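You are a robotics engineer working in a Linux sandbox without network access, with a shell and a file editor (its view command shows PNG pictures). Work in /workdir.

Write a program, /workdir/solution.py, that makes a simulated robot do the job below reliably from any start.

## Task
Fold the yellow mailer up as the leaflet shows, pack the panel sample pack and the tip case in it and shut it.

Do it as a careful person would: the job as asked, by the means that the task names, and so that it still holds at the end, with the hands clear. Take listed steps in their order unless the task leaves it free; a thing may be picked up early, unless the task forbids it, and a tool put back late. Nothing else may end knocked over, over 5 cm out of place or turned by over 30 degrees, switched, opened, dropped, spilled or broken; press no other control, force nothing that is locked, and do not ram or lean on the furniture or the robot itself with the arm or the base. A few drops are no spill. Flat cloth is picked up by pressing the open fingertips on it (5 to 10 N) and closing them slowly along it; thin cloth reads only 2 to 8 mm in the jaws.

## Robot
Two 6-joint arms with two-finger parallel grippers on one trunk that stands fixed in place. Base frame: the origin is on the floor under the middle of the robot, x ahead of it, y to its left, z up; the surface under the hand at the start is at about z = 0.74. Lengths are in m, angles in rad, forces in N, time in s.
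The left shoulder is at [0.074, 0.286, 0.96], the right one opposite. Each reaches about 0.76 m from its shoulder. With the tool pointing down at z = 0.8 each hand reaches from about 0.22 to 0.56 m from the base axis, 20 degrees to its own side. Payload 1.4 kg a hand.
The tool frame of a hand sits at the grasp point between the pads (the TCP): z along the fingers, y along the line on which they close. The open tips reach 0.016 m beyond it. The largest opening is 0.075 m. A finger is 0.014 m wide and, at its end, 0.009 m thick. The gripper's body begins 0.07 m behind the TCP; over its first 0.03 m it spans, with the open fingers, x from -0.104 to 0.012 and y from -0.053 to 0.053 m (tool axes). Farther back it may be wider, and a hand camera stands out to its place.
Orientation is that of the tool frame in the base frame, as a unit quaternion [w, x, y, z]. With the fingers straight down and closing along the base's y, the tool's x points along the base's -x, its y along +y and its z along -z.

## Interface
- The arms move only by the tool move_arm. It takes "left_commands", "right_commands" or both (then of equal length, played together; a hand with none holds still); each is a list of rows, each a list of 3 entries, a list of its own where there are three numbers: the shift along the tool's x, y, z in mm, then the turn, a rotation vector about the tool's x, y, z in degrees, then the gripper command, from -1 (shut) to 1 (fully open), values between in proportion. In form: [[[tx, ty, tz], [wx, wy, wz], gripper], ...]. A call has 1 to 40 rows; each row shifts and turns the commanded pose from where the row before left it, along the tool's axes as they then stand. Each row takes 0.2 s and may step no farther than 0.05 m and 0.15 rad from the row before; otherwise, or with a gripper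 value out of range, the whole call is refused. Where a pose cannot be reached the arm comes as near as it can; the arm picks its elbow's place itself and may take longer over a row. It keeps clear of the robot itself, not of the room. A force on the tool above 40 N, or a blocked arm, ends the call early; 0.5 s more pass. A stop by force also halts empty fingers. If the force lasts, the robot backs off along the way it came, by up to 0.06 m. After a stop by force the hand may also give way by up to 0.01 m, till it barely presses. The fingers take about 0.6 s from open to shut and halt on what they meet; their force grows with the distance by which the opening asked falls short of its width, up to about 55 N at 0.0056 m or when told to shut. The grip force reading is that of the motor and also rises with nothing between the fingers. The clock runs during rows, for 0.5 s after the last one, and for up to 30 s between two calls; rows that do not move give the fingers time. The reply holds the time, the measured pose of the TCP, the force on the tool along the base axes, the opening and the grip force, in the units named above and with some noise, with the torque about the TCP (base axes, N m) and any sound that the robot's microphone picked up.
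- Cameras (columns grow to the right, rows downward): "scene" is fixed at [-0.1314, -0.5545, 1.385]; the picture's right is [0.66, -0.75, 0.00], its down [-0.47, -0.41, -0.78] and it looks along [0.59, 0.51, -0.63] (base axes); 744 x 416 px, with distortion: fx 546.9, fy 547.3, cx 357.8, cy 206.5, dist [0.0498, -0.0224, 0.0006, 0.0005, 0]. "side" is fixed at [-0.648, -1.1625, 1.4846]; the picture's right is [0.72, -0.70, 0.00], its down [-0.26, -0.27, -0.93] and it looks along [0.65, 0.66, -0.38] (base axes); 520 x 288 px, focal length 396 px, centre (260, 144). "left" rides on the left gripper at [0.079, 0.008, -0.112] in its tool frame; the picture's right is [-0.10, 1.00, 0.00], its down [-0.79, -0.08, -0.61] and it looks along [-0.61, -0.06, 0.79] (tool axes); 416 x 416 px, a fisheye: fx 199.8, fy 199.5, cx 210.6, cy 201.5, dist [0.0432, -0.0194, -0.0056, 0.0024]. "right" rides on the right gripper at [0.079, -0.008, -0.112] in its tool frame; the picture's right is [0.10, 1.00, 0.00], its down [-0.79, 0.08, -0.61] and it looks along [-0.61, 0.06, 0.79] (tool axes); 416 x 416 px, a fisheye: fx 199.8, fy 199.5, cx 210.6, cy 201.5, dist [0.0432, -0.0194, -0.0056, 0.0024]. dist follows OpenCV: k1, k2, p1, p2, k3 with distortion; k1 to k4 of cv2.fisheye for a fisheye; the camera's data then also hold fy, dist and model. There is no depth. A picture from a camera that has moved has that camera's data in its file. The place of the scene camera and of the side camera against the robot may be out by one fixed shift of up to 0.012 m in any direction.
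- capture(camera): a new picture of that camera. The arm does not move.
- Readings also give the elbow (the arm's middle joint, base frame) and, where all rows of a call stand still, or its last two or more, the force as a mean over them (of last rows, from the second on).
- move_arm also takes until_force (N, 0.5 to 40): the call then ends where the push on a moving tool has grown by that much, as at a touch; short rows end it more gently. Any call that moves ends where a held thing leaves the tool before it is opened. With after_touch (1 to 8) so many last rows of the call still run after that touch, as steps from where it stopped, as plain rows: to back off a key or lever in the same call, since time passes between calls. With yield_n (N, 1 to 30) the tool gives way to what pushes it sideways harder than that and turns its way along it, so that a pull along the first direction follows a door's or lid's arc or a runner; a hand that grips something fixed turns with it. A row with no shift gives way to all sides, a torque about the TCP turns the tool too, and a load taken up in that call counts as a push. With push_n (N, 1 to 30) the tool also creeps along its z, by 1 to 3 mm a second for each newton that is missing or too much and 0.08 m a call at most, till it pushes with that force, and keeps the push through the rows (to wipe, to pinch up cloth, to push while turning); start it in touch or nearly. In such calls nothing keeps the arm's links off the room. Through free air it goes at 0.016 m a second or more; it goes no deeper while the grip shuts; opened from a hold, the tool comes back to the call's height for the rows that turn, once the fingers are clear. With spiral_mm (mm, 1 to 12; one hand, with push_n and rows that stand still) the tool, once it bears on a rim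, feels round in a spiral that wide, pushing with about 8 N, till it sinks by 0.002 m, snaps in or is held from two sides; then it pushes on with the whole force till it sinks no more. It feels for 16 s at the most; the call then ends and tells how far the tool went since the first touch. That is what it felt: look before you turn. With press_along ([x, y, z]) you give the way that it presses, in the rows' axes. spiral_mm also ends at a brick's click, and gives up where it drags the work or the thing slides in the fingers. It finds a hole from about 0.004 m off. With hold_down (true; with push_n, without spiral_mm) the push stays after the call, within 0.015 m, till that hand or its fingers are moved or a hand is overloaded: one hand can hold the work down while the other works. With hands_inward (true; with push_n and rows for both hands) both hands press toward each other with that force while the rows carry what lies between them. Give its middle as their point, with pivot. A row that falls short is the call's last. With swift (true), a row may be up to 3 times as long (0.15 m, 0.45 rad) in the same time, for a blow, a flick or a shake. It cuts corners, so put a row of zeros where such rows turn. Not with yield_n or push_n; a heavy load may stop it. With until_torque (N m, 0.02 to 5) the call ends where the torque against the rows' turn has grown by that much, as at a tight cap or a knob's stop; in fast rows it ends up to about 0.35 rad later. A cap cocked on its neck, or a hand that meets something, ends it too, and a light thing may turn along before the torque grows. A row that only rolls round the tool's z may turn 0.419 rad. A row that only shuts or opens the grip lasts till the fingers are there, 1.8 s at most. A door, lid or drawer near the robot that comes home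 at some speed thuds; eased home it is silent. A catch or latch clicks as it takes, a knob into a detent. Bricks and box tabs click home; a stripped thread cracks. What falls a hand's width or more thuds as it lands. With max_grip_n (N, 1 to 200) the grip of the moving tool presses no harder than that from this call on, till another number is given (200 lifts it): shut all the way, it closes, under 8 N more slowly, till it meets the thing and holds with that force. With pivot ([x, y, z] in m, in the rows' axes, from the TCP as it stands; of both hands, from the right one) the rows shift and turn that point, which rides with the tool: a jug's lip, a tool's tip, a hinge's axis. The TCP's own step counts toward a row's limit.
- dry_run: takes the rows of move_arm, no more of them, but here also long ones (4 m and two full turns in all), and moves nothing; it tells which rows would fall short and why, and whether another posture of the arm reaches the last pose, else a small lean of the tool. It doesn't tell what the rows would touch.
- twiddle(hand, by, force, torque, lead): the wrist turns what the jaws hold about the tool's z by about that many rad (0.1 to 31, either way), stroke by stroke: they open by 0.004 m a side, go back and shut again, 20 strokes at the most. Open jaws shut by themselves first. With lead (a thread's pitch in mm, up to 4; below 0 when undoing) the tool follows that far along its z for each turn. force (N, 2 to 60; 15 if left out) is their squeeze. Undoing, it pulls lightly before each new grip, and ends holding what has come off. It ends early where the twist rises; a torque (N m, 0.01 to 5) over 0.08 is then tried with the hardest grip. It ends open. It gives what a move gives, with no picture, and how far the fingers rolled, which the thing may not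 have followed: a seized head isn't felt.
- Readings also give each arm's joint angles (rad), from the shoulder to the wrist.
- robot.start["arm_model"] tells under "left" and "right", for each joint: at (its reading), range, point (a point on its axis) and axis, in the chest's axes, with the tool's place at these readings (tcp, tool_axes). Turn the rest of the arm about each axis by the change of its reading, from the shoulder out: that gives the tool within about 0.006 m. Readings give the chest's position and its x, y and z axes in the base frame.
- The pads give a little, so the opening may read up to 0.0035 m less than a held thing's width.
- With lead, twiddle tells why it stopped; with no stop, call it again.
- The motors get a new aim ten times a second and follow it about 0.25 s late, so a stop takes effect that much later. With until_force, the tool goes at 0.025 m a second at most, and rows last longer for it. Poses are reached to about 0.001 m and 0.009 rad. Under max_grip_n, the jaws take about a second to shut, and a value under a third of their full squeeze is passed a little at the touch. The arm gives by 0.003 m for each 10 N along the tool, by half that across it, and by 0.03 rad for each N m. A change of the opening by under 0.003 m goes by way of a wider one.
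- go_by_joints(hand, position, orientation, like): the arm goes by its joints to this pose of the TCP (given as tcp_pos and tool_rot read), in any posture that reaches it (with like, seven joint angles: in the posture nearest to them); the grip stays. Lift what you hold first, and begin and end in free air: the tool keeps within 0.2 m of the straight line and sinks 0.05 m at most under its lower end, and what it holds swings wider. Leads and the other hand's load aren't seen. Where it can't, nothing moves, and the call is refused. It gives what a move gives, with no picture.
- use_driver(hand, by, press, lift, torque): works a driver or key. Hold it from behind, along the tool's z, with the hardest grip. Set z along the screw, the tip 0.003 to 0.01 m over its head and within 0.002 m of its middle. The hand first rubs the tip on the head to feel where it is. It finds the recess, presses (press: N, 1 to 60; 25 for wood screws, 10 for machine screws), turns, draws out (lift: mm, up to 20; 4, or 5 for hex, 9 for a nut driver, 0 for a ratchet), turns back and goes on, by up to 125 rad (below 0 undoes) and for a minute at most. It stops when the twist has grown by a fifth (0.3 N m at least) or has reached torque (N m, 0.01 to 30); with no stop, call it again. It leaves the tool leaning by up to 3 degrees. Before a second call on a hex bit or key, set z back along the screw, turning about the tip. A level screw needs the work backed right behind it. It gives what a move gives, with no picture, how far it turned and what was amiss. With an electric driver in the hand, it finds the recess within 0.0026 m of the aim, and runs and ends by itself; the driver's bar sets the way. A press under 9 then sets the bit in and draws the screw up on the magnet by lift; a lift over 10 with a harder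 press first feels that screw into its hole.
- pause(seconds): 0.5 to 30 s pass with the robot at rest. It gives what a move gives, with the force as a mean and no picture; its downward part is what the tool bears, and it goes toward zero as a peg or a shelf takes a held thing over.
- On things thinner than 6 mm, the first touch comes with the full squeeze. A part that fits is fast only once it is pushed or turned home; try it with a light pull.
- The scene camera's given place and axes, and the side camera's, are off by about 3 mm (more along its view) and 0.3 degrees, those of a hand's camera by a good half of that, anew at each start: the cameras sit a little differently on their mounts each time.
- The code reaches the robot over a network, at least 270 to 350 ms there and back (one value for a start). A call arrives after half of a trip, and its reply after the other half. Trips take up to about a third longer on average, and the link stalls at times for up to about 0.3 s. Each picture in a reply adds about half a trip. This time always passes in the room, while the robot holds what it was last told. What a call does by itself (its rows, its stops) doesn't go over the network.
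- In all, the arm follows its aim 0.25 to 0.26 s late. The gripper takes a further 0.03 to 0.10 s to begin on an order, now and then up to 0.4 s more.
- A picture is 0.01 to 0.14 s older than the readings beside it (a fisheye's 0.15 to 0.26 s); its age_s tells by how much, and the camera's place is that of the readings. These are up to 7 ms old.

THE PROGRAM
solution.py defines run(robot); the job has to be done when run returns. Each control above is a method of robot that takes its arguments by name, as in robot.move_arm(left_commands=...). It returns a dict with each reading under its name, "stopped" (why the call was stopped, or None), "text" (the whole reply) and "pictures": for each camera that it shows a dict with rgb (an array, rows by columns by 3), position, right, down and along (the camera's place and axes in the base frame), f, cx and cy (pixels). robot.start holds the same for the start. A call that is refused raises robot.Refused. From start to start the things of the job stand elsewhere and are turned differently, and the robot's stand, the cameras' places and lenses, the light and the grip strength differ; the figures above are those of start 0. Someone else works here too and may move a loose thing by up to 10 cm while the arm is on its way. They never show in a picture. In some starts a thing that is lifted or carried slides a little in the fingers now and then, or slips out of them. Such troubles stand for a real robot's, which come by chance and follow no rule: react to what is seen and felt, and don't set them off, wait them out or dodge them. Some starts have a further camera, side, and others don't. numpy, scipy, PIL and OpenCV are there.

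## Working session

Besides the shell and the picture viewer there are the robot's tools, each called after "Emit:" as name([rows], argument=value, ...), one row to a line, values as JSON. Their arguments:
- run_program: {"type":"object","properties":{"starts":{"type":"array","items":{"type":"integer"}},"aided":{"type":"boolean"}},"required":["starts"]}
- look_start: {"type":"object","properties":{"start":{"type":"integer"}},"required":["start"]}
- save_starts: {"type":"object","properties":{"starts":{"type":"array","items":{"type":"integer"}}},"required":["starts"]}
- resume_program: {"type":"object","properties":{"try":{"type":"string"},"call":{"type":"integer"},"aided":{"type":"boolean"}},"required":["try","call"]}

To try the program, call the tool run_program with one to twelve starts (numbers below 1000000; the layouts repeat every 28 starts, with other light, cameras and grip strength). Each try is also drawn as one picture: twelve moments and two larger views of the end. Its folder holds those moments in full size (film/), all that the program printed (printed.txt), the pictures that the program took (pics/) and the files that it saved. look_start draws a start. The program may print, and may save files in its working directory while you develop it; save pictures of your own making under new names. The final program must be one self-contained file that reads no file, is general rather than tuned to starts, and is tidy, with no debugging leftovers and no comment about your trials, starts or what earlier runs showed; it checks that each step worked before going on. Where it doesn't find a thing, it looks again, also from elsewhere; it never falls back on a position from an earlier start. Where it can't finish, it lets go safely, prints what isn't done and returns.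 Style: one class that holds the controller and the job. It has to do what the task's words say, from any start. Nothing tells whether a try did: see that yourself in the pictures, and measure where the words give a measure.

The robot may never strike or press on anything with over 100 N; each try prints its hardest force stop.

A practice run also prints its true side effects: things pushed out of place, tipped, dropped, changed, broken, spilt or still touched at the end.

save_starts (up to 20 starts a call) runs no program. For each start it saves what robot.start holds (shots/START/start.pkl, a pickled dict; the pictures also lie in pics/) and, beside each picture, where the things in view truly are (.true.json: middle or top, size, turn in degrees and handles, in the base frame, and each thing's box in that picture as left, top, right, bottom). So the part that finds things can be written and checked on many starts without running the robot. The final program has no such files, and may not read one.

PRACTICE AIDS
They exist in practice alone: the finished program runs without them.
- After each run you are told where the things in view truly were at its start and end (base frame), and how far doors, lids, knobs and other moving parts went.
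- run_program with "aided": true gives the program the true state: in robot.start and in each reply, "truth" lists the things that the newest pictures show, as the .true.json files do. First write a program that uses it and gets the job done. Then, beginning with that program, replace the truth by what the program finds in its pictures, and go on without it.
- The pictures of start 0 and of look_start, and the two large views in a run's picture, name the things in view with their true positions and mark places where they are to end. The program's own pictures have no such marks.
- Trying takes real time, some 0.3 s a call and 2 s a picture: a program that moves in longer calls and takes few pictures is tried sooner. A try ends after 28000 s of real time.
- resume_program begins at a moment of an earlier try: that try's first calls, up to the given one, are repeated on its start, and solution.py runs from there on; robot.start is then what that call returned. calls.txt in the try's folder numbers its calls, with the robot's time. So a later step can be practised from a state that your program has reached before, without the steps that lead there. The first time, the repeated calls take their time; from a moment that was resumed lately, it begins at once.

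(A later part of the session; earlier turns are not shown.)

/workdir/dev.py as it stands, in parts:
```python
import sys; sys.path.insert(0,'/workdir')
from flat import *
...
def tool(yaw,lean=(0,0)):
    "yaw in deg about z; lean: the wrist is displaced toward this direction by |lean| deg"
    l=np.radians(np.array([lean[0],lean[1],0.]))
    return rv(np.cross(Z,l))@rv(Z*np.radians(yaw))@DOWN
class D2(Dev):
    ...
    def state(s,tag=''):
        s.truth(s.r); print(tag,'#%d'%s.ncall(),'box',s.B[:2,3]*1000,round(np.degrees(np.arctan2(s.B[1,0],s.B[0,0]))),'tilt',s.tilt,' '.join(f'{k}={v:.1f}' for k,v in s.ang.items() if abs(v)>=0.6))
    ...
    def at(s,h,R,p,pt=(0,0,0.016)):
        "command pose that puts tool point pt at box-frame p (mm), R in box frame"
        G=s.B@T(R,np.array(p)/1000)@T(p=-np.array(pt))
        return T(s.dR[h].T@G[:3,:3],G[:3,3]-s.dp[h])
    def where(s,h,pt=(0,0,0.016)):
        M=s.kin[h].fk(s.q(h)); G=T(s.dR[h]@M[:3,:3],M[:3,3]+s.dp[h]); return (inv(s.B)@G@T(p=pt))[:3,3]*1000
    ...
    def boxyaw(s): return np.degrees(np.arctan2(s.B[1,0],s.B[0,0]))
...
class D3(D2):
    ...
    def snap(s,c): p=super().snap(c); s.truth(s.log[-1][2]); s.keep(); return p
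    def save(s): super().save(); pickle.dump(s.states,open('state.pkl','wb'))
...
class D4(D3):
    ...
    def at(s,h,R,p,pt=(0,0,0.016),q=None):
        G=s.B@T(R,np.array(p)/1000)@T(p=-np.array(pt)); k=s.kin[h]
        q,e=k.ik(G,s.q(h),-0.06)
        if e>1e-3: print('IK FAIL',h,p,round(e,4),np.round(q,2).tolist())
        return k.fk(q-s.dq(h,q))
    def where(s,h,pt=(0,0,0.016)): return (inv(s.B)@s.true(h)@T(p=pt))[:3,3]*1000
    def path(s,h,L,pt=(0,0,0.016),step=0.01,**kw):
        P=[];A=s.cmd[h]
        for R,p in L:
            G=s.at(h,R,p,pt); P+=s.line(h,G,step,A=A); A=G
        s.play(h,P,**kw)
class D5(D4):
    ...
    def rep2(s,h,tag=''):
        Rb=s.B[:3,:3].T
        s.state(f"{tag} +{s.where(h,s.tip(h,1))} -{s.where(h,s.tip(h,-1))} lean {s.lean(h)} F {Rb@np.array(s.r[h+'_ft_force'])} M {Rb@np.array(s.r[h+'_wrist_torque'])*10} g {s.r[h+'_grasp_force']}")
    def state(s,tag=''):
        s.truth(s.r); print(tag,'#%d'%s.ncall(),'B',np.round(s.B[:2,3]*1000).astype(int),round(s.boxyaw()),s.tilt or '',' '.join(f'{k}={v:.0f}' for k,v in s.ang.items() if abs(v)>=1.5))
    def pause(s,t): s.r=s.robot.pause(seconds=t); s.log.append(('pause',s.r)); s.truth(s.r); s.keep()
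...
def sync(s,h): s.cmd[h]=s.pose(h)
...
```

Emit:
run_program(starts=[6], aided=true)

```text
start 6: the program ran to its end; ended at 51 s after 29 calls; force stops 0; side effects: none; picture: runs/020_start6/film.png
truly, at the start (base frame, m): yellow mailer middle [0.323, -0.022, 0.741], turned -117.0 degrees; panel sample pack middle [0.323, 0.189, 0.749], turned 59.0 degrees; yellow mailer inside top [0.327, -0.024, 0.743], turned -117.0 degrees; tip case middle [0.482, 0.252, 0.748], turned -38.0 degrees; yellow mailer right front ear middle [0.2, -0.081, 0.741], turned to -0.0 degrees (shut 90.0, open 0.0); yellow mailer front wall middle [0.249, 0.016, 0.741], turned to 0.0 degrees (shut 90.0, open 0.0); yellow mailer right outer wall middle [0.269, -0.127, 0.741], turned to -0.0 degrees (shut 90.0, open 0.0); yellow mailer right wall top middle [0.254, -0.156, 0.741], turned to 0.0 degrees (shut 90.0, open 0.0); yellow mailer left front ear middle [0.3, 0.112, 0.741], turned to -0.0 degrees (shut 90.0, open 0.0); yellow mailer right back ear middle [0.346, -0.156, 0.741], turned to 0.0 degrees (shut 90.0, open 0.0); yellow mailer back wall middle [0.397, -0.061, 0.741], turned to -0.0 degrees (shut 90.0, open 0.0); yellow mailer right inner wall middle [0.239, -0.185, 0.741], turned to 0.0 degrees (shut 90.0, open 0.0); yellow mailer left wall top middle [0.392, 0.112, 0.741], turned to 0.0 degrees (shut 90.0, open 0.0); yellow mailer left inner wall middle [0.407, 0.141, 0.741], turned to 0.0 degrees (shut 90.0, open 0.0); yellow mailer left outer wall middle [0.377, 0.083, 0.741], turned to -0.0 degrees (shut 90.0, open 0.0); yellow mailer left back ear middle [0.446, 0.037, 0.741], turned to 0.0 degrees (shut 90.0, open 0.0)
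truly, at the end (base frame, m): yellow mailer middle [0.324, -0.021, 0.742], turned -117.0 degrees; panel sample pack middle [0.323, 0.189, 0.749], turned 59.0 degrees; yellow mailer inside top [0.327, -0.023, 0.743], turned -117.0 degrees; tip case middle [0.482, 0.252, 0.748], turned -38.0 degrees; yellow mailer right wall top middle [0.254, -0.155, 0.742], turned to -0.6 degrees (shut 90.0, open 0.0); yellow mailer right inner wall middle [0.239, -0.183, 0.742], turned to 0.7 degrees (shut 90.0, open 0.0); yellow mailer right outer wall middle [0.269, -0.126, 0.742], turned to 0.0 degrees (shut 90.0, open 0.0); yellow mailer right back ear middle [0.347, -0.155, 0.742], turned to -0.0 degrees (shut 90.0, open 0.0); yellow mailer right front ear middle [0.201, -0.08, 0.742], turned to -0.0 degrees (shut 90.0, open 0.0); brake nut middle [0.345, -0.28, 0.747], turned -90.0 degrees; brake disc middle [0.245, -0.315, 0.744], turned -90.0 degrees; yellow mailer back wall middle [0.398, -0.06, 0.742], turned to -0.0 degrees (shut 90.0, open 0.0); yellow mailer right lid wing middle [0.426, -0.185, 0.742], turned to -0.0 degrees (shut 90.0, open 0.0); yellow mailer front wall middle [0.25, 0.017, 0.742], turned to 0.0 degrees (shut 90.0, open 0.0); driver card middle [0.435, -0.265, 0.76], turned -85.0 degrees; pressure washer middle [0.325, -0.36, 0.744], turned -90.0 degrees
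truly, parts that move: yellow mailer right front ear turns from 90 (shut) to 0 (open) degrees: -0 at the start, -0 to -0 on the way, -0 at the end; yellow mailer front wall turns from 90 (shut) to 0 (open) degrees: 0 at the start, 0 to 0 on the way, 0 at the end; yellow mailer right outer wall turns from 90 (shut) to 0 (open) degrees: -0 at the start, -0 to -0 on the way, -0 at the end; yellow mailer right wall top turns from 90 (shut) to 0 (open) degrees: 0 at the start, -0.1 to 0 on the way, -0.1 at the end; yellow mailer left front ear turns from 90 (shut) to 0 (open) degrees: -0 at the start, -0 to -0 on the way, -0 at the end; yellow mailer right back ear turns from 90 (shut) to 0 (open) degrees: 0 at the start, 0 to 0 on the way, 0 at the end; yellow mailer back wall turns from 90 (shut) to 0 (open) degrees: -0 at the start, -0 to -0 on the way, -0 at the end; yellow mailer right inner wall turns from 90 (shut) to 0 (open) degrees: 0 at the start, 0 to 0.2 on the way, 0.2 at the end
down +[158.3  -1.9   1.6] -[210.8  -1.8   0.1] lean [1.6 0.5] F [ 2.6 -0.6 12.1] M [ 0.9  3.1 -0.6] g 0.0 #4 B [323 -22] -117  
shut +[163.8  -2.5   1.4] -[209.1  -2.5   0.2] lean [1.6 0.9] F [ 1.9  2.1 14.4] M [ 0.5  1.9 -0.7] g 7.6 #5 B [324 -21] -117  
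roll 25 +[164.7  -3.3   4. ] -[205.   -2.8  20.6] lean [-22.4   0.9] F [ 0.8  1.4 11.2] M [0.3 3.1 0.2] g 0.1 #6 B [324 -21] -117  
open +[163.7  -3.2   3.4] -[213.5  -2.5  24.7] lean [-23.2   0.8] F [-0.8  3.8 14.5] M [ 0.8  5.  -0.8] g 0.1 #9 B [324 -21] -117  
up #12 B [324 -21] -117  
later #13 B [324 -21] -117  
flatten #15 B [324 -21] -117  
flattened #16 B [324 -21] -117  
SHORT row 8 (row 8: the arm would meet the robot's body; short by 0.003 m and 0.0 rad)
down +[161.5  -1.9   1.2] -[214.   -1.7  -0.2] lean [1.5 0.8] F [ 2.7  0.2 13.9] M [ 1.5  3.8 -1.2] g 0.0 #20 B [324 -21] -117  
shut +[164.1  -2.2   1.5] -[210.   -1.8  -0. ] lean [1.9 0.7] F [2.1 0.9 8.9] M [0.1 2.5 0.1] g 7.8 #21 B [324 -21] -117  
SHORT row 1 (row 1: the arm would meet the robot's body; short by 0.013 m and 0.07 rad)
roll 50 +[164.3  -2.2   1.5] -[209.8  -1.8  -0. ] lean [1.9 0.7] F [ 2.7  1.3 10.3] M [-0.   2.2 -0.1] g 7.5 #22 B [324 -21] -117  
open +[163.9  -2.8   1.2] -[218.4  -2.2   0.4] lean [0.8 0.7] F [ 4.4  1.8 13.9] M [ 0.6  4.7 -0.8] g 0.2 #25 B [324 -21] -117  
up #28 B [324 -21] -117  
later #29 B [324 -21] -117
```

```bash
cd /workdir; cat >> dev.py <<'E'
def servo(s,h,R,p,pt=(0,0,0.016),tol=0.4,n=4,axes=(1,1,1)):
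    G=s.at(h,R,p,pt); s.go(h,G)
    for i in range(n):
        e=(np.array(p)-s.where(h,pt))*axes
        if np.abs(e).max()<tol: break
        s.go(h,T(p=s.B[:3,:3]@e/1000*0.9)@s.cmd[h])
    return (s.cmd[h]-G)[:3,3]
D5.servo=servo
E
cat > solution.py <<'E'
import sys; sys.path.insert(0,'/workdir')
from dev import *
def run(robot):
  d=D5(robot,'011',2); h='right'; y0=-d.boxyaw()
  try:
    R=tool(90,(4,0)); pt=(0,-0.0375,0.016); Y=15
    def arc(a,r): a=np.radians(a); return (151+r*np.cos(a),Y,z0+r*np.sin(a))
    d.path(h,[(R,(215,Y,50))],pt,step=0.04,grip=1); d.snap(h)
    for amax in (30,60,90):
      d.path(h,[(R,(215,Y,30))],pt,step=0.03,grip=1); d.sync(h)
      d.path(h,[(R,(215,Y,5))],pt); off=d.servo(h,R,(215,Y,-0.2),pt,axes=(0,0,1)); z0=-0.2+off[2]*1000; d.rep2(h,'down')
      d.path(h,[(R,(201,Y,z0))],pt,step=0.003); d.rep2(h,'in')
      d.path(h,[(R,arc(a,50)) for a in np.arange(3,31,3)],pt); d.rep2(h,'arc30')
      if amax>30: d.path(h,[(R,arc(a,50)) for a in np.arange(35,amax+1,5)],pt); d.rep2(h,f'arc{amax}')
      d.snap(h)
      x,_,z=d.where(h,pt); d.path(h,[(R,(x+15,Y,z)),(R,(225,Y,z+10)),(R,(225,Y,80))],pt); d.snap(h); d.state('released')
      d.pause(5); d.state('later')
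      if d.ang['Riw']+d.ang['Rtop']>3: break
    d.snap('scene')
  finally: d.save()
E
```

```text
(no output)
```

Emit:
resume_program(try="011_start6", call=2, aided=true)

```text
start 6: the program ran to its end; ended at 70 s after 34 calls; force stops 0; side effects: none; picture: runs/021_start6/film.png
truly, at the start (base frame, m): yellow mailer middle [0.323, -0.022, 0.741], turned -117.0 degrees; panel sample pack middle [0.323, 0.189, 0.749], turned 59.0 degrees; yellow mailer inside top [0.327, -0.024, 0.743], turned -117.0 degrees; tip case middle [0.482, 0.252, 0.748], turned -38.0 degrees; yellow mailer right front ear middle [0.2, -0.081, 0.741], turned to -0.0 degrees (shut 90.0, open 0.0); yellow mailer front wall middle [0.249, 0.016, 0.741], turned to 0.0 degrees (shut 90.0, open 0.0); yellow mailer right outer wall middle [0.269, -0.127, 0.741], turned to -0.0 degrees (shut 90.0, open 0.0); yellow mailer right wall top middle [0.254, -0.156, 0.741], turned to 0.0 degrees (shut 90.0, open 0.0); yellow mailer left front ear middle [0.3, 0.112, 0.741], turned to -0.0 degrees (shut 90.0, open 0.0); yellow mailer right back ear middle [0.346, -0.156, 0.741], turned to 0.0 degrees (shut 90.0, open 0.0); yellow mailer back wall middle [0.397, -0.061, 0.741], turned to -0.0 degrees (shut 90.0, open 0.0); yellow mailer right inner wall middle [0.239, -0.185, 0.741], turned to 0.0 degrees (shut 90.0, open 0.0); yellow mailer left wall top middle [0.392, 0.112, 0.741], turned to 0.0 degrees (shut 90.0, open 0.0); yellow mailer left inner wall middle [0.407, 0.141, 0.741], turned to 0.0 degrees (shut 90.0, open 0.0); yellow mailer left outer wall middle [0.377, 0.083, 0.741], turned to -0.0 degrees (shut 90.0, open 0.0); yellow mailer left back ear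 middle [0.446, 0.037, 0.741], turned to 0.0 degrees (shut 90.0, open 0.0)
truly, at the end (base frame, m): yellow mailer middle [0.346, 0.019, 0.742], turned -117.0 degrees; panel sample pack middle [0.332, 0.214, 0.749], turned 65.0 degrees; yellow mailer inside top [0.349, 0.017, 0.743], turned -117.0 degrees; tip case middle [0.482, 0.252, 0.748], turned -38.0 degrees; yellow mailer front wall middle [0.272, 0.057, 0.742], turned to 0.0 degrees (shut 90.0, open 0.0); yellow mailer right inner wall middle [0.262, -0.144, 0.742], turned to 0.9 degrees (shut 90.0, open 0.0); yellow mailer back wall middle [0.42, -0.019, 0.742], turned to -0.1 degrees (shut 90.0, open 0.0); yellow mailer right wall top middle [0.277, -0.115, 0.742], turned to 1.0 degrees (shut 90.0, open 0.0); yellow mailer right outer wall middle [0.292, -0.086, 0.742], turned to -0.2 degrees (shut 90.0, open 0.0); yellow mailer right front ear middle [0.223, -0.04, 0.742], turned to 0.0 degrees (shut 90.0, open 0.0); yellow mailer right back ear middle [0.369, -0.115, 0.742], turned to 0.0 degrees (shut 90.0, open 0.0); yellow mailer left outer wall middle [0.399, 0.124, 0.742], turned to 0.5 degrees (shut 90.0, open 0.0); yellow mailer left front ear middle [0.322, 0.153, 0.742], turned to 0.6 degrees (shut 90.0, open 0.0); yellow mailer left back ear middle [0.468, 0.078, 0.742], turned to 0.6 degrees (shut 90.0, open 0.0); brake nut middle [0.345, -0.28, 0.747], turned -90.0 degrees; yellow mailer lid middle [0.493, -0.056, 0.742], turned to 0.0 degrees (shut 90.0, open 0.0)
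truly, parts that move: yellow mailer right front ear turns from 90 (shut) to 0 (open) degrees: -0 at the start, -0 to -0 on the way, -0 at the end; yellow mailer front wall turns from 90 (shut) to 0 (open) degrees: 0 at the start, 0 to 0 on the way, 0 at the end; yellow mailer right outer wall turns from 90 (shut) to 0 (open) degrees: -0 at the start, -0 to -0 on the way, -0 at the end; yellow mailer right wall top turns from 90 (shut) to 0 (open) degrees: 0 at the start, 0 to 0 on the way, 0 at the end; yellow mailer left front ear turns from 90 (shut) to 0 (open) degrees: -0 at the start, -0 to -0 on the way, -0 at the end; yellow mailer right back ear turns from 90 (shut) to 0 (open) degrees: 0 at the start, 0 to 0 on the way, 0 at the end; yellow mailer back wall turns from 90 (shut) to 0 (open) degrees: -0 at the start, -0 to -0 on the way, -0 at the end; yellow mailer right inner wall turns from 90 (shut) to 0 (open) degrees: 0 at the start, 0 to 0 on the way, 0 at the end
down +[140.4  15.2   4.9] -[215.3  15.2  -0.4] lean [ 4.  -0.1] F [ 0.7 -0.8  7.7] M [ 1.  -2.8  0.2] g 0.0 #7 B [323 -22] -117  
in +[137.   15.2   3. ] -[212.1  16.8  -0.6] lean [2.7 0.3] F [4.1 0.4 3. ] M [-0.3 -0.4  0.3] g 0.0 #8 B [326 -18] -118  
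arc30 +[128.5  15.9  27.1] -[203.5  15.7  22.2] lean [ 3.7 -0. ] F [ 0.7 -0.1 -1.6] M [ 1.  -0.4  0.4] g 0.0 #9 B [330 -11] -118  
released #12 B [330 -11] -118  
later #13 B [330 -11] -118  
down +[140.6  14.8   4.6] -[215.7  14.5  -0.5] lean [ 3.9 -0.1] F [ 0.6 -0.1  6.6] M [ 0.5 -2.   0. ] g 0.2 #16 B [330 -11] -118  
in +[136.3  13.4   3.8] -[211.4  13.9  -0.4] lean [3.2 0.4] F [ 3.6 -0.7  1.8] M [-0.1 -0.5  0. ] g 0.0 #17 B [332  -7] -118  
arc30 +[128.1  14.5  28.6] -[203.2  14.8  23.4] lean [4.  0.1] F [-0.6  1.3 -2. ] M [0.8 0.2 0.3] g 0.0 #18 B [336  -1] -118  
SHORT row 7 (row 7: the arm would meet the other arm; short by 0.005 m and 0.0 rad)
arc60 +[108.   14.9  43.4] -[183.   14.7  37.7] lean [4.3 0. ] F [-0.8  1.6 -2.2] M [ 0.4 -0.3  0.2] g 0.1 #19 B [336  -1] -118  
released #22 B [336  -1] -118  
later #23 B [336  -1] -118  
down +[139.6  14.1   4.8] -[214.6  14.1  -0.4] lean [ 3.9 -0.1] F [ 1.8 -0.8  2.3] M [ 0.5 -0.7 -0.1] g 0.1 #28 B [336  -1] -118  
in +[133.3  12.4   4.2] -[208.3  12.8  -0.3] lean [3.4 0.2] F [ 3.3 -1.2  2. ] M [ 0.  -0.2  0.1] g 0.0 #29 B [338   3] -118  
arc30 +[133.7  11.   28.5] -[208.8   9.8  23.9] lean [3.5 0.3] F [ 0.2  1.1 -2.5] M [-0.3  0.1  0.3] g 0.1 #30 B [343  14] -117 3 Row=3
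SHORT row 2 (row 2: the arm would meet the other arm; short by 0.007 m and 0.017 rad)
arc90 +[133.   11.   31.3] -[208.   10.5  26.7] lean [3.5 0.4] F [ 2.9 -1.5 -0.2] M [0.2 0.5 0.2] g 0.0 #31 B [346  19] -117 3 Row=3 Low=2
released #34 B [346  19] -117  
later #35 B [346  19] -117
```

```bash
cd /workdir; python - <<'E'
from lib0 import *
np.set_printoptions(suppress=True,precision=1,linewidth=200)
L=pickle.load(open('runs/021_start6/log.pkl','rb'))
for i,e in enumerate(L):
    if e[0]=='move':
        r=e[3]; B=[t for t in r.get('truth',[]) if t['name']=='yellow mailer']
        print(i+2,r['t'],np.array(r['left_tcp_pos'])*1000,r['left_ft_force'],np.array(r['right_tcp_pos'])*1000,r['right_ft_force'],B and B[0]['centre'])
E
```

```text
3 8.8 [330.6  -4.4 797.4] [-3.3, 1.3, 0.4] [ 256.  -188.5  811.4] [1.0, 0.0, 1.6] [0.323, -0.022, 0.741]
5 10.4 [330.6  -4.5 797.4] [-2.5, 1.9, 0.8] [ 255.7 -189.5  790.4] [-0.2, 0.2, 2.8] [0.323, -0.022, 0.741]
6 11.9 [330.6  -4.5 797.4] [-2.4, 2.5, 0.3] [ 254.4 -189.3  761.6] [-1.7, 1.1, 2.6] [0.323, -0.022, 0.741]
7 13.0 [330.7  -4.5 797.3] [-2.6, 2.1, 1.3] [ 254.5 -189.1  758. ] [-1.0, -0.3, 7.7] [0.323, -0.022, 0.741]
8 14.8 [330.7  -4.5 797.3] [-1.4, 1.9, 1.3] [ 257.3 -181.   756.7] [-1.6, -3.8, 3.0] [0.326, -0.018, 0.742]
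9 17.7 [330.7  -4.6 797.3] [-2.1, 2.1, 0.2] [ 267.1 -167.   779.7] [-0.4, -0.6, -1.6] [0.33, -0.011, 0.741]
11 21.0 [330.7  -4.6 797.2] [-1.4, 0.9, -0.1] [ 256.1 -185.3  836.8] [-0.8, 0.2, -2.7] [0.33, -0.011, 0.741]
14 28.6 [330.8  -4.6 797.1] [-1.0, 0.6, 1.0] [ 260.8 -175.8  788.4] [-0.6, -0.5, 1.7] [0.33, -0.011, 0.741]
15 30.1 [330.8  -4.6 797.1] [-0.6, 1.8, 0.3] [ 258.7 -177.1  763.4] [-0.5, -0.5, 1.7] [0.33, -0.011, 0.741]
16 31.2 [330.8  -4.6 797. ] [-0.4, 0.1, 0.5] [ 259.4 -177.5  758.1] [-0.4, -0.5, 6.6] [0.33, -0.011, 0.741]
17 33.1 [330.8  -4.6 797. ] [-0.6, 0.3, 0.3] [ 262.  -169.8  756.1] [-2.3, -2.8, 1.8] [0.332, -0.007, 0.742]
18 36.0 [330.8  -4.6 797. ] [-1.6, 1.1, 0.7] [ 270.9 -155.6  782.5] [1.4, -0.1, -2.0] [0.336, -0.001, 0.741]
19 38.2 [330.8  -4.6 796.9] [-0.6, 0.9, 0.5] [ 280.6 -137.3  797.6] [1.8, -0.1, -2.2] [0.336, -0.001, 0.741]
21 41.4 [330.8  -4.6 796.9] [-1.0, -0.5, 0.8] [ 264.7 -176.6  837.9] [0.4, 0.4, -2.1] [0.336, -0.001, 0.741]
24 49.1 [330.4  -4.5 797.8] [0.2, 0.0, -0.1] [ 267.6 -168.3  789.4] [0.0, -0.4, 2.5] [0.336, -0.001, 0.741]
25 50.5 [330.4  -4.5 797.8] [-0.8, 0.7, 0.0] [ 265.2 -166.2  765.3] [0.4, -0.4, 2.0] [0.336, -0.001, 0.741]
26 51.5 [330.4  -4.5 797.8] [-0.7, 0.4, 0.1] [ 265.2 -164.9  759. ] [0.1, -0.8, 3.0] [0.336, -0.001, 0.741]
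27 52.7 [330.4  -4.5 797.8] [0.2, 0.1, 0.2] [ 264.7 -165.2  758.6] [0.1, -0.1, 1.8] [0.336, -0.001, 0.741]
28 53.8 [330.4  -4.5 797.8] [-0.5, 0.2, 0.1] [ 263.8 -165.4  757.8] [-1.6, -1.2, 2.3] [0.336, -0.001, 0.741]
29 55.6 [330.4  -4.5 797.8] [-1.2, 0.5, 0.5] [ 267.5 -155.2  758.2] [-2.6, -2.4, 2.0] [0.338, 0.003, 0.742]
30 58.6 [330.4  -4.5 797.7] [0.1, -0.4, 0.5] [ 275.  -144.7  782. ] [0.9, -0.7, -2.5] [0.343, 0.014, 0.748]
31 59.9 [330.4  -4.5 797.7] [-0.7, 0.1, -0.3] [ 279.1 -140.3  784.7] [-2.6, -1.9, -0.2] [0.346, 0.019, 0.749]
33 63.1 [330.4  -4.5 797.7] [-0.6, -0.3, 0.0] [ 276.3 -154.5  839.4] [0.3, -0.1, -1.6] [0.346, 0.019, 0.742]
```

View /workdir/runs/021_start6/film.png

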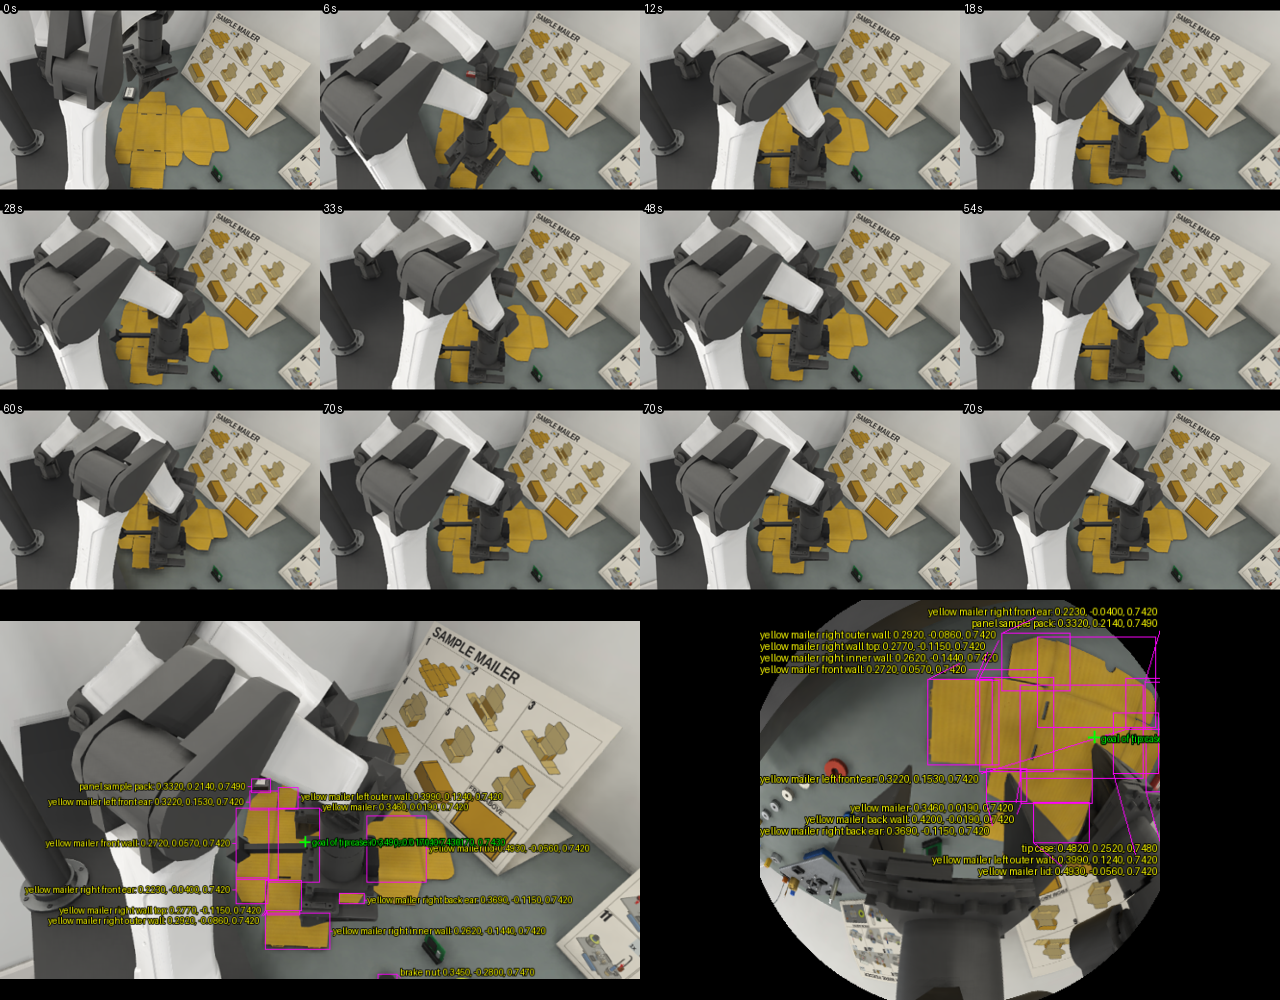

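```bash
cd /workdir; sed -i "s/'011',2/'011',7/" solution.py
```

```text
(no output)
```

Emit:
resume_program(try="011_start6", call=7, aided=true)

```text
start 6: the program ran to its end; ended at 86 s after 36 calls; force stops 0; side effects: sb box is still touched; picture: runs/022_start6/film.png
truly, at the start (base frame, m): yellow mailer middle [0.323, -0.022, 0.741], turned -117.0 degrees; panel sample pack middle [0.323, 0.189, 0.749], turned 59.0 degrees; yellow mailer inside top [0.327, -0.024, 0.743], turned -117.0 degrees; tip case middle [0.482, 0.252, 0.748], turned -38.0 degrees; yellow mailer right front ear middle [0.2, -0.081, 0.741], turned to -0.0 degrees (shut 90.0, open 0.0); yellow mailer front wall middle [0.249, 0.016, 0.741], turned to 0.0 degrees (shut 90.0, open 0.0); yellow mailer right outer wall middle [0.269, -0.127, 0.741], turned to -0.0 degrees (shut 90.0, open 0.0); yellow mailer right wall top middle [0.254, -0.156, 0.741], turned to 0.0 degrees (shut 90.0, open 0.0); yellow mailer left front ear middle [0.3, 0.112, 0.741], turned to -0.0 degrees (shut 90.0, open 0.0); yellow mailer right back ear middle [0.346, -0.156, 0.741], turned to 0.0 degrees (shut 90.0, open 0.0); yellow mailer back wall middle [0.397, -0.061, 0.741], turned to -0.0 degrees (shut 90.0, open 0.0); yellow mailer right inner wall middle [0.239, -0.185, 0.741], turned to 0.0 degrees (shut 90.0, open 0.0); yellow mailer left wall top middle [0.392, 0.112, 0.741], turned to 0.0 degrees (shut 90.0, open 0.0); yellow mailer left inner wall middle [0.407, 0.141, 0.741], turned to 0.0 degrees (shut 90.0, open 0.0); yellow mailer left outer wall middle [0.377, 0.083, 0.741], turned to -0.0 degrees (shut 90.0, open 0.0); yellow mailer left back ear middle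 [0.446, 0.037, 0.741], turned to 0.0 degrees (shut 90.0, open 0.0)
truly, at the end (base frame, m): yellow mailer middle [0.322, -0.023, 0.741], turned -117.0 degrees; panel sample pack middle [0.323, 0.189, 0.749], turned 59.0 degrees; yellow mailer inside top [0.325, -0.024, 0.743], turned -117.0 degrees; tip case middle [0.482, 0.252, 0.748], turned -38.0 degrees; yellow mailer left outer wall middle [0.376, 0.082, 0.742], turned to 0.1 degrees (shut 90.0, open 0.0); yellow mailer left wall top middle [0.391, 0.112, 0.742], turned to -0.0 degrees (shut 90.0, open 0.0); yellow mailer left back ear middle [0.445, 0.036, 0.742], turned to 0.0 degrees (shut 90.0, open 0.0); yellow mailer left front ear middle [0.299, 0.112, 0.742], turned to 0.0 degrees (shut 90.0, open 0.0); yellow mailer right inner wall middle [0.238, -0.185, 0.742], turned to -0.8 degrees (shut 90.0, open 0.0); yellow mailer right wall top middle [0.253, -0.157, 0.742], turned to -0.5 degrees (shut 90.0, open 0.0); yellow mailer left inner wall middle [0.406, 0.14, 0.742], turned to -0.0 degrees (shut 90.0, open 0.0); yellow mailer back wall middle [0.396, -0.061, 0.742], turned to 0.0 degrees (shut 90.0, open 0.0); yellow mailer front wall middle [0.248, 0.015, 0.742], turned to 0.0 degrees (shut 90.0, open 0.0); yellow mailer right outer wall middle [0.268, -0.128, 0.742], turned to 0.7 degrees (shut 90.0, open 0.0); yellow mailer right back ear middle [0.345, -0.157, 0.742], turned to -0.0 degrees (shut 90.0, open 0.0); brake disc middle [0.245, -0.315, 0.744], turned -90.0 degrees
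truly, parts that move: yellow mailer right front ear turns from 90 (shut) to 0 (open) degrees: -0 at the start, -0 to -0 on the way, -0 at the end; yellow mailer front wall turns from 90 (shut) to 0 (open) degrees: 0 at the start, 0 to 0 on the way, 0 at the end; yellow mailer right outer wall turns from 90 (shut) to 0 (open) degrees: -0 at the start, -0 to -0 on the way, -0 at the end; yellow mailer right wall top turns from 90 (shut) to 0 (open) degrees: 0 at the start, 0 to 0 on the way, 0 at the end; yellow mailer left front ear turns from 90 (shut) to 0 (open) degrees: -0 at the start, -0 to -0 on the way, 0 at the end; yellow mailer right back ear turns from 90 (shut) to 0 (open) degrees: 0 at the start, 0 to 0 on the way, 0 at the end; yellow mailer back wall turns from 90 (shut) to 0 (open) degrees: -0 at the start, -0 to -0 on the way, 0 at the end; yellow mailer right inner wall turns from 90 (shut) to 0 (open) degrees: 0 at the start, 0 to 0 on the way, 0 at the end
down +[137.7  13.9   5.1] -[212.7  14.3   0.1] lean [ 3.9 -0.2] F [0.8 0.3 2. ] M [ 0.  -0.2  0.3] g 0.0 #12 B [323 -22] -117  
in +[136.4  11.8   2.1] -[211.6  13.2   0.5] lean [ 1.2 -0.3] F [5.8 1.6 4.2] M [ 0.1  1.8 -0.3] g 0.0 #13 B [323 -22] -117  
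arc30 +[133.7  11.3  24.3] -[208.9  13.1  23.4] lean [ 0.7 -0.1] F [ 3.8  1.3 -2.1] M [ 0.4 -0.4  0.8] g 0.4 #14 B [323 -22] -117  Row=5 Rtop=6 Riw=6
released #17 B [323 -22] -117  
later #18 B [323 -22] -117  
down +[138.7  13.7   4.8] -[213.2  13.3   0.4] lean [3.4 0.4] F [-0.1  0.7 26.6] M [ 3.  -9.4  1.1] g 0.1 #25 B [323 -22] -117  
in +[136.   12.7   1.8] -[211.   13.5   0.9] lean [0.7 0.3] F [ 3.8  3.1 19.9] M [ 1.3 -6.2  0.8] g 0.1 #26 B [323 -22] -117  
arc30 +[117.1  16.1  25.6] -[191.9  15.9  20.9] lean [3.6 0.1] F [-0.8  1.4 -2.8] M [0.8 0.1 0.2] g 0.2 #27 B [323 -22] -117  
arc60 +[99.2 16.4 45.2] -[174.   15.7  40.4] lean [3.7 0.1] F [-0.6 -0.6 -0.6] M [ 0.3 -0.2  0. ] g 0.0 #28 B [322 -22] -117  
released #31 B [322 -22] -117  
later #32 B [322 -22] -117  
down +[138.7  14.7   4.9] -[213.6  14.5  -0.3] lean [4.  0.3] F [-0.9  0.4  2.5] M [ 0.2 -1.  -0.1] g 0.1 #35 B [322 -23] -117  
in +[135.8  12.6   2.1] -[210.8  13.8  -0.4] lean [1.9 0.4] F [5.5 0.4 2.1] M [0.3 0.6 0.2] g 0.1 #36 B [322 -23] -117  
arc30 +[133.5  12.8  25.4] -[208.5  14.5  24.4] lean [0.7 0.4] F [ 4.3  2.  -1.8] M [ 0.2 -0.1  0.4] g 0.3 #37 B [322 -22] -117  Row=5 Rtop=6 Riw=6
arc90 +[74.7 15.9 53.7] -[149.5  16.6  48.4] lean [ 4.1 -0.1] F [ 3.  -0.8  0.6] M [ 0.4 -0.4  0.4] g 0.1 #38 B [322 -22] -117  
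released #41 B [322 -23] -117  
later #42 B [322 -23] -117
```

```bash
cd /workdir; cat > solution.py <<'E'
import sys; sys.path.insert(0,'/workdir')
from dev import *
def run(robot):
  d=D5(robot,'011',7); h='right'; y0=-d.boxyaw()
  try:
    R=tool(90,(4,0)); pt=(0,-0.0375,0.016); Y=15
    def arc(a,r): a=np.radians(a); return (151+r*np.cos(a),Y,z0+r*np.sin(a))
    d.path(h,[(R,(215,Y,50))],pt,step=0.04,grip=1); d.snap(h)
    for rr in (42,34):
      d.path(h,[(R,(215,Y,30))],pt,step=0.03,grip=1); d.sync(h)
      d.path(h,[(R,(213,Y,4))],pt); z=d.where(h,pt)[2]; z0=4-z-1.2; d.path(h,[(R,(213,Y,z0))],pt); d.rep2(h,'down')
      d.path(h,[(tool(90,(4+(213-x)*.27,0)),(x,Y,z0)) for x in np.linspace(211,151+rr,6)],pt); d.rep2(h,'in')
      ll=4+(62-rr)*.27
      for a0,a1 in ((0,20),(20,35),(35,50),(50,70),(70,90),(90,120)):
        d.path(h,[(tool(90,(ll,0)),np.add(arc(a,58),(-(58-rr),0,0))) for a in np.linspace(a0,a1,6)[1:]],pt); d.rep2(h,f'arc{a1}')
        if d.ang['Riw']<3: break
        if d.ang['Riw']+d.ang['Rtop']>70: break
      d.snap(h)
      x,_,z=d.where(h,pt); d.sync(h); d.path(h,[(R,(x+15,Y,z)),(R,(225,Y,z+10)),(R,(225,Y,80))],pt); d.snap(h); d.state('released')
      d.pause(5); d.state('later')
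      if d.ang['Riw']+d.ang['Rtop']>3: break
    d.snap('scene')
  finally: d.save()
E
```

```text
(no output)
```

Emit:
resume_program(try="011_start6", call=7, aided=true)

```text
start 6: the program ran to its end; ended at 55 s after 21 calls; force stops 0; side effects: sb box is still touched; picture: runs/023_start6/film.png
truly, at the start (base frame, m): yellow mailer middle [0.323, -0.022, 0.741], turned -117.0 degrees; panel sample pack middle [0.323, 0.189, 0.749], turned 59.0 degrees; yellow mailer inside top [0.327, -0.024, 0.743], turned -117.0 degrees; tip case middle [0.482, 0.252, 0.748], turned -38.0 degrees; yellow mailer right front ear middle [0.2, -0.081, 0.741], turned to -0.0 degrees (shut 90.0, open 0.0); yellow mailer front wall middle [0.249, 0.016, 0.741], turned to 0.0 degrees (shut 90.0, open 0.0); yellow mailer right outer wall middle [0.269, -0.127, 0.741], turned to -0.0 degrees (shut 90.0, open 0.0); yellow mailer right wall top middle [0.254, -0.156, 0.741], turned to 0.0 degrees (shut 90.0, open 0.0); yellow mailer left front ear middle [0.3, 0.112, 0.741], turned to -0.0 degrees (shut 90.0, open 0.0); yellow mailer right back ear middle [0.346, -0.156, 0.741], turned to 0.0 degrees (shut 90.0, open 0.0); yellow mailer back wall middle [0.397, -0.061, 0.741], turned to -0.0 degrees (shut 90.0, open 0.0); yellow mailer right inner wall middle [0.239, -0.185, 0.741], turned to 0.0 degrees (shut 90.0, open 0.0); yellow mailer left wall top middle [0.392, 0.112, 0.741], turned to 0.0 degrees (shut 90.0, open 0.0); yellow mailer left inner wall middle [0.407, 0.141, 0.741], turned to 0.0 degrees (shut 90.0, open 0.0); yellow mailer left outer wall middle [0.377, 0.083, 0.741], turned to -0.0 degrees (shut 90.0, open 0.0); yellow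 mailer left back ear middle [0.446, 0.037, 0.741], turned to 0.0 degrees (shut 90.0, open 0.0)
truly, at the end (base frame, m): yellow mailer middle [0.322, -0.022, 0.741], turned -117.0 degrees; panel sample pack middle [0.323, 0.189, 0.749], turned 59.0 degrees; yellow mailer inside top [0.326, -0.024, 0.743], turned -117.0 degrees; tip case middle [0.482, 0.252, 0.748], turned -38.0 degrees; yellow mailer left outer wall middle [0.376, 0.082, 0.742], turned to 0.0 degrees (shut 90.0, open 0.0); yellow mailer left wall top middle [0.391, 0.112, 0.742], turned to -0.0 degrees (shut 90.0, open 0.0); yellow mailer left back ear middle [0.445, 0.037, 0.742], turned to 0.0 degrees (shut 90.0, open 0.0); yellow mailer left front ear middle [0.299, 0.112, 0.742], turned to 0.0 degrees (shut 90.0, open 0.0); yellow mailer right inner wall middle [0.239, -0.185, 0.742], turned to -0.2 degrees (shut 90.0, open 0.0); yellow mailer right wall top middle [0.253, -0.157, 0.742], turned to -0.0 degrees (shut 90.0, open 0.0); yellow mailer left inner wall middle [0.406, 0.14, 0.742], turned to -0.0 degrees (shut 90.0, open 0.0); yellow mailer back wall middle [0.397, -0.061, 0.742], turned to 0.0 degrees (shut 90.0, open 0.0); yellow mailer front wall middle [0.248, 0.016, 0.742], turned to 0.0 degrees (shut 90.0, open 0.0); yellow mailer right outer wall middle [0.269, -0.127, 0.742], turned to 0.1 degrees (shut 90.0, open 0.0); yellow mailer right back ear middle [0.346, -0.157, 0.742], turned to -0.0 degrees (shut 90.0, open 0.0); brake disc middle [0.245, -0.315, 0.744], turned -90.0 degrees
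truly, parts that move: yellow mailer right front ear turns from 90 (shut) to 0 (open) degrees: -0 at the start, -0 to -0 on the way, -0 at the end; yellow mailer front wall turns from 90 (shut) to 0 (open) degrees: 0 at the start, 0 to 0 on the way, 0 at the end; yellow mailer right outer wall turns from 90 (shut) to 0 (open) degrees: -0 at the start, -0 to -0 on the way, -0 at the end; yellow mailer right wall top turns from 90 (shut) to 0 (open) degrees: 0 at the start, 0 to 0 on the way, 0 at the end; yellow mailer left front ear turns from 90 (shut) to 0 (open) degrees: -0 at the start, -0 to -0 on the way, 0 at the end; yellow mailer right back ear turns from 90 (shut) to 0 (open) degrees: 0 at the start, 0 to 0 on the way, 0 at the end; yellow mailer back wall turns from 90 (shut) to 0 (open) degrees: -0 at the start, -0 to -0 on the way, 0 at the end; yellow mailer right inner wall turns from 90 (shut) to 0 (open) degrees: 0 at the start, 0 to 0 on the way, 0 at the end
down +[137.   14.4   6. ] -[211.9  14.3   1. ] lean [3.8 0.2] F [ 1.6  1.7 18.5] M [ 1.5 -5.6  0.9] g 0.0 #12 B [323 -22] -117  
in +[136.4  13.2   6.8] -[211.3  13.5   0.9] lean [ 4.5 -0. ] F [ 2.7  3.6 18.6] M [ 2.5 -7.9  1. ] g 0.0 #13 B [323 -22] -117  
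arc20 +[115.7  15.8  28.7] -[190.   15.8  16.9] lean [9.1 0.2] F [-1.8  1.9 -2.4] M [ 0.  -0.4  0.4] g 0.1 #14 B [323 -22] -117  
released #17 B [323 -22] -117  
later #18 B [323 -22] -117  
down +[135.3  12.7   6.4] -[210.3  13.    1.3] lean [3.9 0.2] F [ 0.6  1.7 16.4] M [ 1.3 -5.7  0.9] g 0.0 #21 B [323 -22] -117  
in +[133.9  11.4   8.7] -[208.7  12.    1.5] lean [ 5.5 -0.4] F [ 4.6  4.8 14.2] M [ 1.7 -6.9  0.5] g 0.2 #22 B [323 -22] -117  
arc20 +[107.4  16.5  31.7] -[181.3  16.5  17.3] lean [11.  -0.7] F [ 0.5  0.8 -2.7] M [ 1.  -0.4  0. ] g 0.1 #23 B [323 -22] -117  
released #26 B [323 -22] -117  
later #27 B [322 -22] -117
```

```bash
cd /workdir; sed -i "s/Y=15/Y=4/; s/(R,(213,Y/(R,(215,Y/g" solution.py
```

```text
(no output)
```

Emit:
resume_program(try="011_start6", call=7, aided=true)

```text
start 6: the program ran to its end; ended at 65 s after 27 calls; force stops 0; side effects: sb box is still touched; picture: runs/024_start6/film.png
truly, at the start (base frame, m): yellow mailer middle [0.323, -0.022, 0.741], turned -117.0 degrees; panel sample pack middle [0.323, 0.189, 0.749], turned 59.0 degrees; yellow mailer inside top [0.327, -0.024, 0.743], turned -117.0 degrees; tip case middle [0.482, 0.252, 0.748], turned -38.0 degrees; yellow mailer right front ear middle [0.2, -0.081, 0.741], turned to -0.0 degrees (shut 90.0, open 0.0); yellow mailer front wall middle [0.249, 0.016, 0.741], turned to 0.0 degrees (shut 90.0, open 0.0); yellow mailer right outer wall middle [0.269, -0.127, 0.741], turned to -0.0 degrees (shut 90.0, open 0.0); yellow mailer right wall top middle [0.254, -0.156, 0.741], turned to 0.0 degrees (shut 90.0, open 0.0); yellow mailer left front ear middle [0.3, 0.112, 0.741], turned to -0.0 degrees (shut 90.0, open 0.0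); yellow mailer right back ear middle [0.346, -0.156, 0.741], turned to 0.0 degrees (shut 90.0, open 0.0); yellow mailer back wall middle [0.397, -0.061, 0.741], turned to -0.0 degrees (shut 90.0, open 0.0); yellow mailer right inner wall middle [0.239, -0.185, 0.741], turned to 0.0 degrees (shut 90.0, open 0.0); yellow mailer left wall top middle [0.392, 0.112, 0.741], turned to 0.0 degrees (shut 90.0, open 0.0); yellow mailer left inner wall middle [0.407, 0.141, 0.741], turned to 0.0 degrees (shut 90.0, open 0.0); yellow mailer left outer wall middle [0.377, 0.083, 0.741], turned to -0.0 degrees (shut 90.0, open 0.0); yellow mailer left back ear middle [0.446, 0.037, 0.741], turned to 0.0 degrees (shut 90.0, open 0.0)
truly, at the end (base frame, m): yellow mailer middle [0.322, -0.022, 0.741], turned -117.0 degrees; panel sample pack middle [0.323, 0.189, 0.749], turned 59.0 degrees; yellow mailer inside top [0.326, -0.024, 0.743], turned -117.0 degrees; tip case middle [0.482, 0.252, 0.748], turned -38.0 degrees; yellow mailer left outer wall middle [0.376, 0.082, 0.742], turned to 0.0 degrees (shut 90.0, open 0.0); yellow mailer right inner wall middle [0.244, -0.173, 0.766], turned to 49.4 degrees (shut 90.0, open 0.0); yellow mailer left wall top middle [0.391, 0.112, 0.742], turned to -0.0 degrees (shut 90.0, open 0.0); yellow mailer left back ear middle [0.445, 0.036, 0.742], turned to 0.0 degrees (shut 90.0, open 0.0); yellow mailer left front ear middle [0.299, 0.112, 0.742], turned to 0.0 degrees (shut 90.0, open 0.0); yellow mailer right wall top middle [0.253, -0.156, 0.742], turned to 6.8 degrees (shut 90.0, open 0.0); yellow mailer left inner wall middle [0.406, 0.14, 0.742], turned to -0.0 degrees (shut 90.0, open 0.0); yellow mailer back wall middle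 [0.396, -0.061, 0.741], turned to 0.0 degrees (shut 90.0, open 0.0); yellow mailer right outer wall middle [0.268, -0.127, 0.741], turned to -0.0 degrees (shut 90.0, open 0.0); yellow mailer front wall middle [0.248, 0.016, 0.742], turned to 0.0 degrees (shut 90.0, open 0.0); yellow mailer right back ear middle [0.345, -0.157, 0.742], turned to -0.0 degrees (shut 90.0, open 0.0); yellow mailer right front ear middle [0.199, -0.081, 0.742], turned to -0.0 degrees (shut 90.0, open 0.0)
truly, parts that move: yellow mailer right front ear turns from 90 (shut) to 0 (open) degrees: -0 at the start, -0 to -0 on the way, -0 at the end; yellow mailer front wall turns from 90 (shut) to 0 (open) degrees: 0 at the start, 0 to 0 on the way, 0 at the end; yellow mailer right outer wall turns from 90 (shut) to 0 (open) degrees: -0 at the start, -0 to -0 on the way, -0 at the end; yellow mailer right wall top turns from 90 (shut) to 0 (open) degrees: 0 at the start, 0 to 0 on the way, 0 at the end; yellow mailer left front ear turns from 90 (shut) to 0 (open) degrees: -0 at the start, -0 to -0 on the way, 0 at the end; yellow mailer right back ear turns from 90 (shut) to 0 (open) degrees: 0 at the start, 0 to 0 on the way, 0 at the end; yellow mailer back wall turns from 90 (shut) to 0 (open) degrees: -0 at the start, -0 to -0 on the way, 0 at the end; yellow mailer right inner wall turns from 90 (shut) to 0 (open) degrees: 0 at the start, 0 to 0 on the way, 0 at the end
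down +[139.3   3.    4.2] -[214.3   3.1  -0.5] lean [3.6 0.2] F [ 1.6  1.  11.6] M [ 0.4 -3.9  0.9] g 0.0 #12 B [323 -22] -117  
in +[137.8   1.9   4.8] -[212.8   2.6  -0.3] lean [ 3.9 -0.2] F [ 0.9  4.7 13.9] M [ 1.  -8.1  0.8] g 0.0 #13 B [323 -22] -117  
arc20 +[131.8   0.4  23. ] -[206.7   1.6  16.5] lean [5.  0.2] F [ 4.1  0.5 -2.4] M [ 0.9 -0.8  0.6] g 0.4 #14 B [323 -22] -117  Row=4 Rtop=4 Riw=3
arc35 +[127.5  -0.6  36. ] -[202.5   1.1  30.3] lean [4.3 0.4] F [ 5.8  0.9 -2. ] M [ 0.6 -0.7  0.3] g 0.8 #15 B [323 -22] -117  Row=5 Rtop=10 Riw=9
arc50 +[98.8  4.3 52.1] -[173.1   4.6  40.8] lean [8.6 0. ] F [ 0.4  0.5 -2.2] M [ 0.5 -0.2  0.4] g 0.1 #16 B [323 -22] -117  
released #19 B [323 -22] -117  
later #20 B [323 -22] -117  
down +[138.9   3.2   4.6] -[213.8   3.1  -0.6] lean [4.  0.2] F [ 1.  -0.3  9.9] M [ 1.1 -4.2  0.2] g 0.1 #23 B [323 -22] -117  
in +[136.4   2.    6.1] -[211.4   2.7  -0.4] lean [ 4.9 -0.3] F [ 5.3  1.6 13.1] M [ 1.8 -7.1 -0.1] g 0.3 #24 B [323 -22] -117  
arc20 +[130.5   1.5  24.3] -[205.3   2.8  16.8] lean [5.7 0. ] F [ 6.   1.8 -2.5] M [ 0.2 -0.9  0.3] g 0.6 #25 B [322 -22] -117  Row=2 Rtop=6 Riw=5
arc35 +[126.6   0.7  36.6] -[201.4   2.2  29.6] lean [ 5.4 -0. ] F [ 7.3  1.  -1.3] M [ 1.  -1.3  0.4] g 0.2 #26 B [322 -22] -117  Row=2 Rtop=13 Riw=12
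arc50 +[117.4   0.1  48.1] -[192.3   1.6  41.3] lean [5.2 0.2] F [ 9.6 -0.2  3.3] M [ 0.9 -2.1  0.8] g 0.4 #27 B [322 -22] -117  Rtop=20 Riw=25
arc70 +[98.9  0.1 60.9] -[173.7   1.3  53.7] lean [ 5.5 -0. ] F [ 7.5 -0.3  6.4] M [ 1.4 -3.9  0.9] g 0.5 #28 B [322 -22] -117  Rtop=15 Riw=53
arc90 +[59.7  1.5 69.2] -[133.7   1.4  56. ] lean [10.1  0.4] F [ 4.  -1.   1.5] M [ 0.5 -1.1  0.4] g 0.2 #29 B [322 -22] -117  Rtop=15 Riw=95
released #32 B [322 -22] -117  Rtop=7 Riw=49
later #33 B [322 -22] -117  Rtop=7 Riw=49
```

```bash
cd /workdir; cat > solution.py <<'E'
import sys; sys.path.insert(0,'/workdir')
from dev import *
def run(robot):
  d=D5(robot,'024',29); h='right'
  try:
    pt=(0,-0.0375,0.016); Y=4
    d.state('start'); d.pause(30); d.snap(h); d.state('held 30')
    d.sync(h); R=tool(90,(10,0))
    d.path(h,[(R,(160,Y,55)),(R,(190,Y,45)),(R,(205,Y,35))],pt,step=0.005); d.snap(h); d.state('released')
    d.pause(20); d.state('later')
    d.path(h,[(R,(205,Y,100))],pt); pt=(0,0,0.016); R=tool(90,(15,0))
    d.path(h,[(R,(215,Y,100))],pt,grip=-1); 
    def arc(a,r): a=np.radians(a); return (154+r*np.cos(a),Y,3+r*np.sin(a))
    d.path(h,[(R,arc(20,62)),(R,arc(20,45))],pt)
    for amax in (95,120,145,175):
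      d.path(h,[(R,arc(a,45)) for a in np.arange(25,amax-9,10)]+[(R,arc(amax-10,45))],pt); d.snap(h); d.rep2(h,f'push {amax}')
      d.path(h,[(R,arc(a,45)) for a in np.arange(amax-20,19,-10)],pt); d.snap(h); d.state('released')
    d.pause(30); d.state('later')
    d.snap('scene')
  finally: d.save()
E
```

```text
(no output)
```

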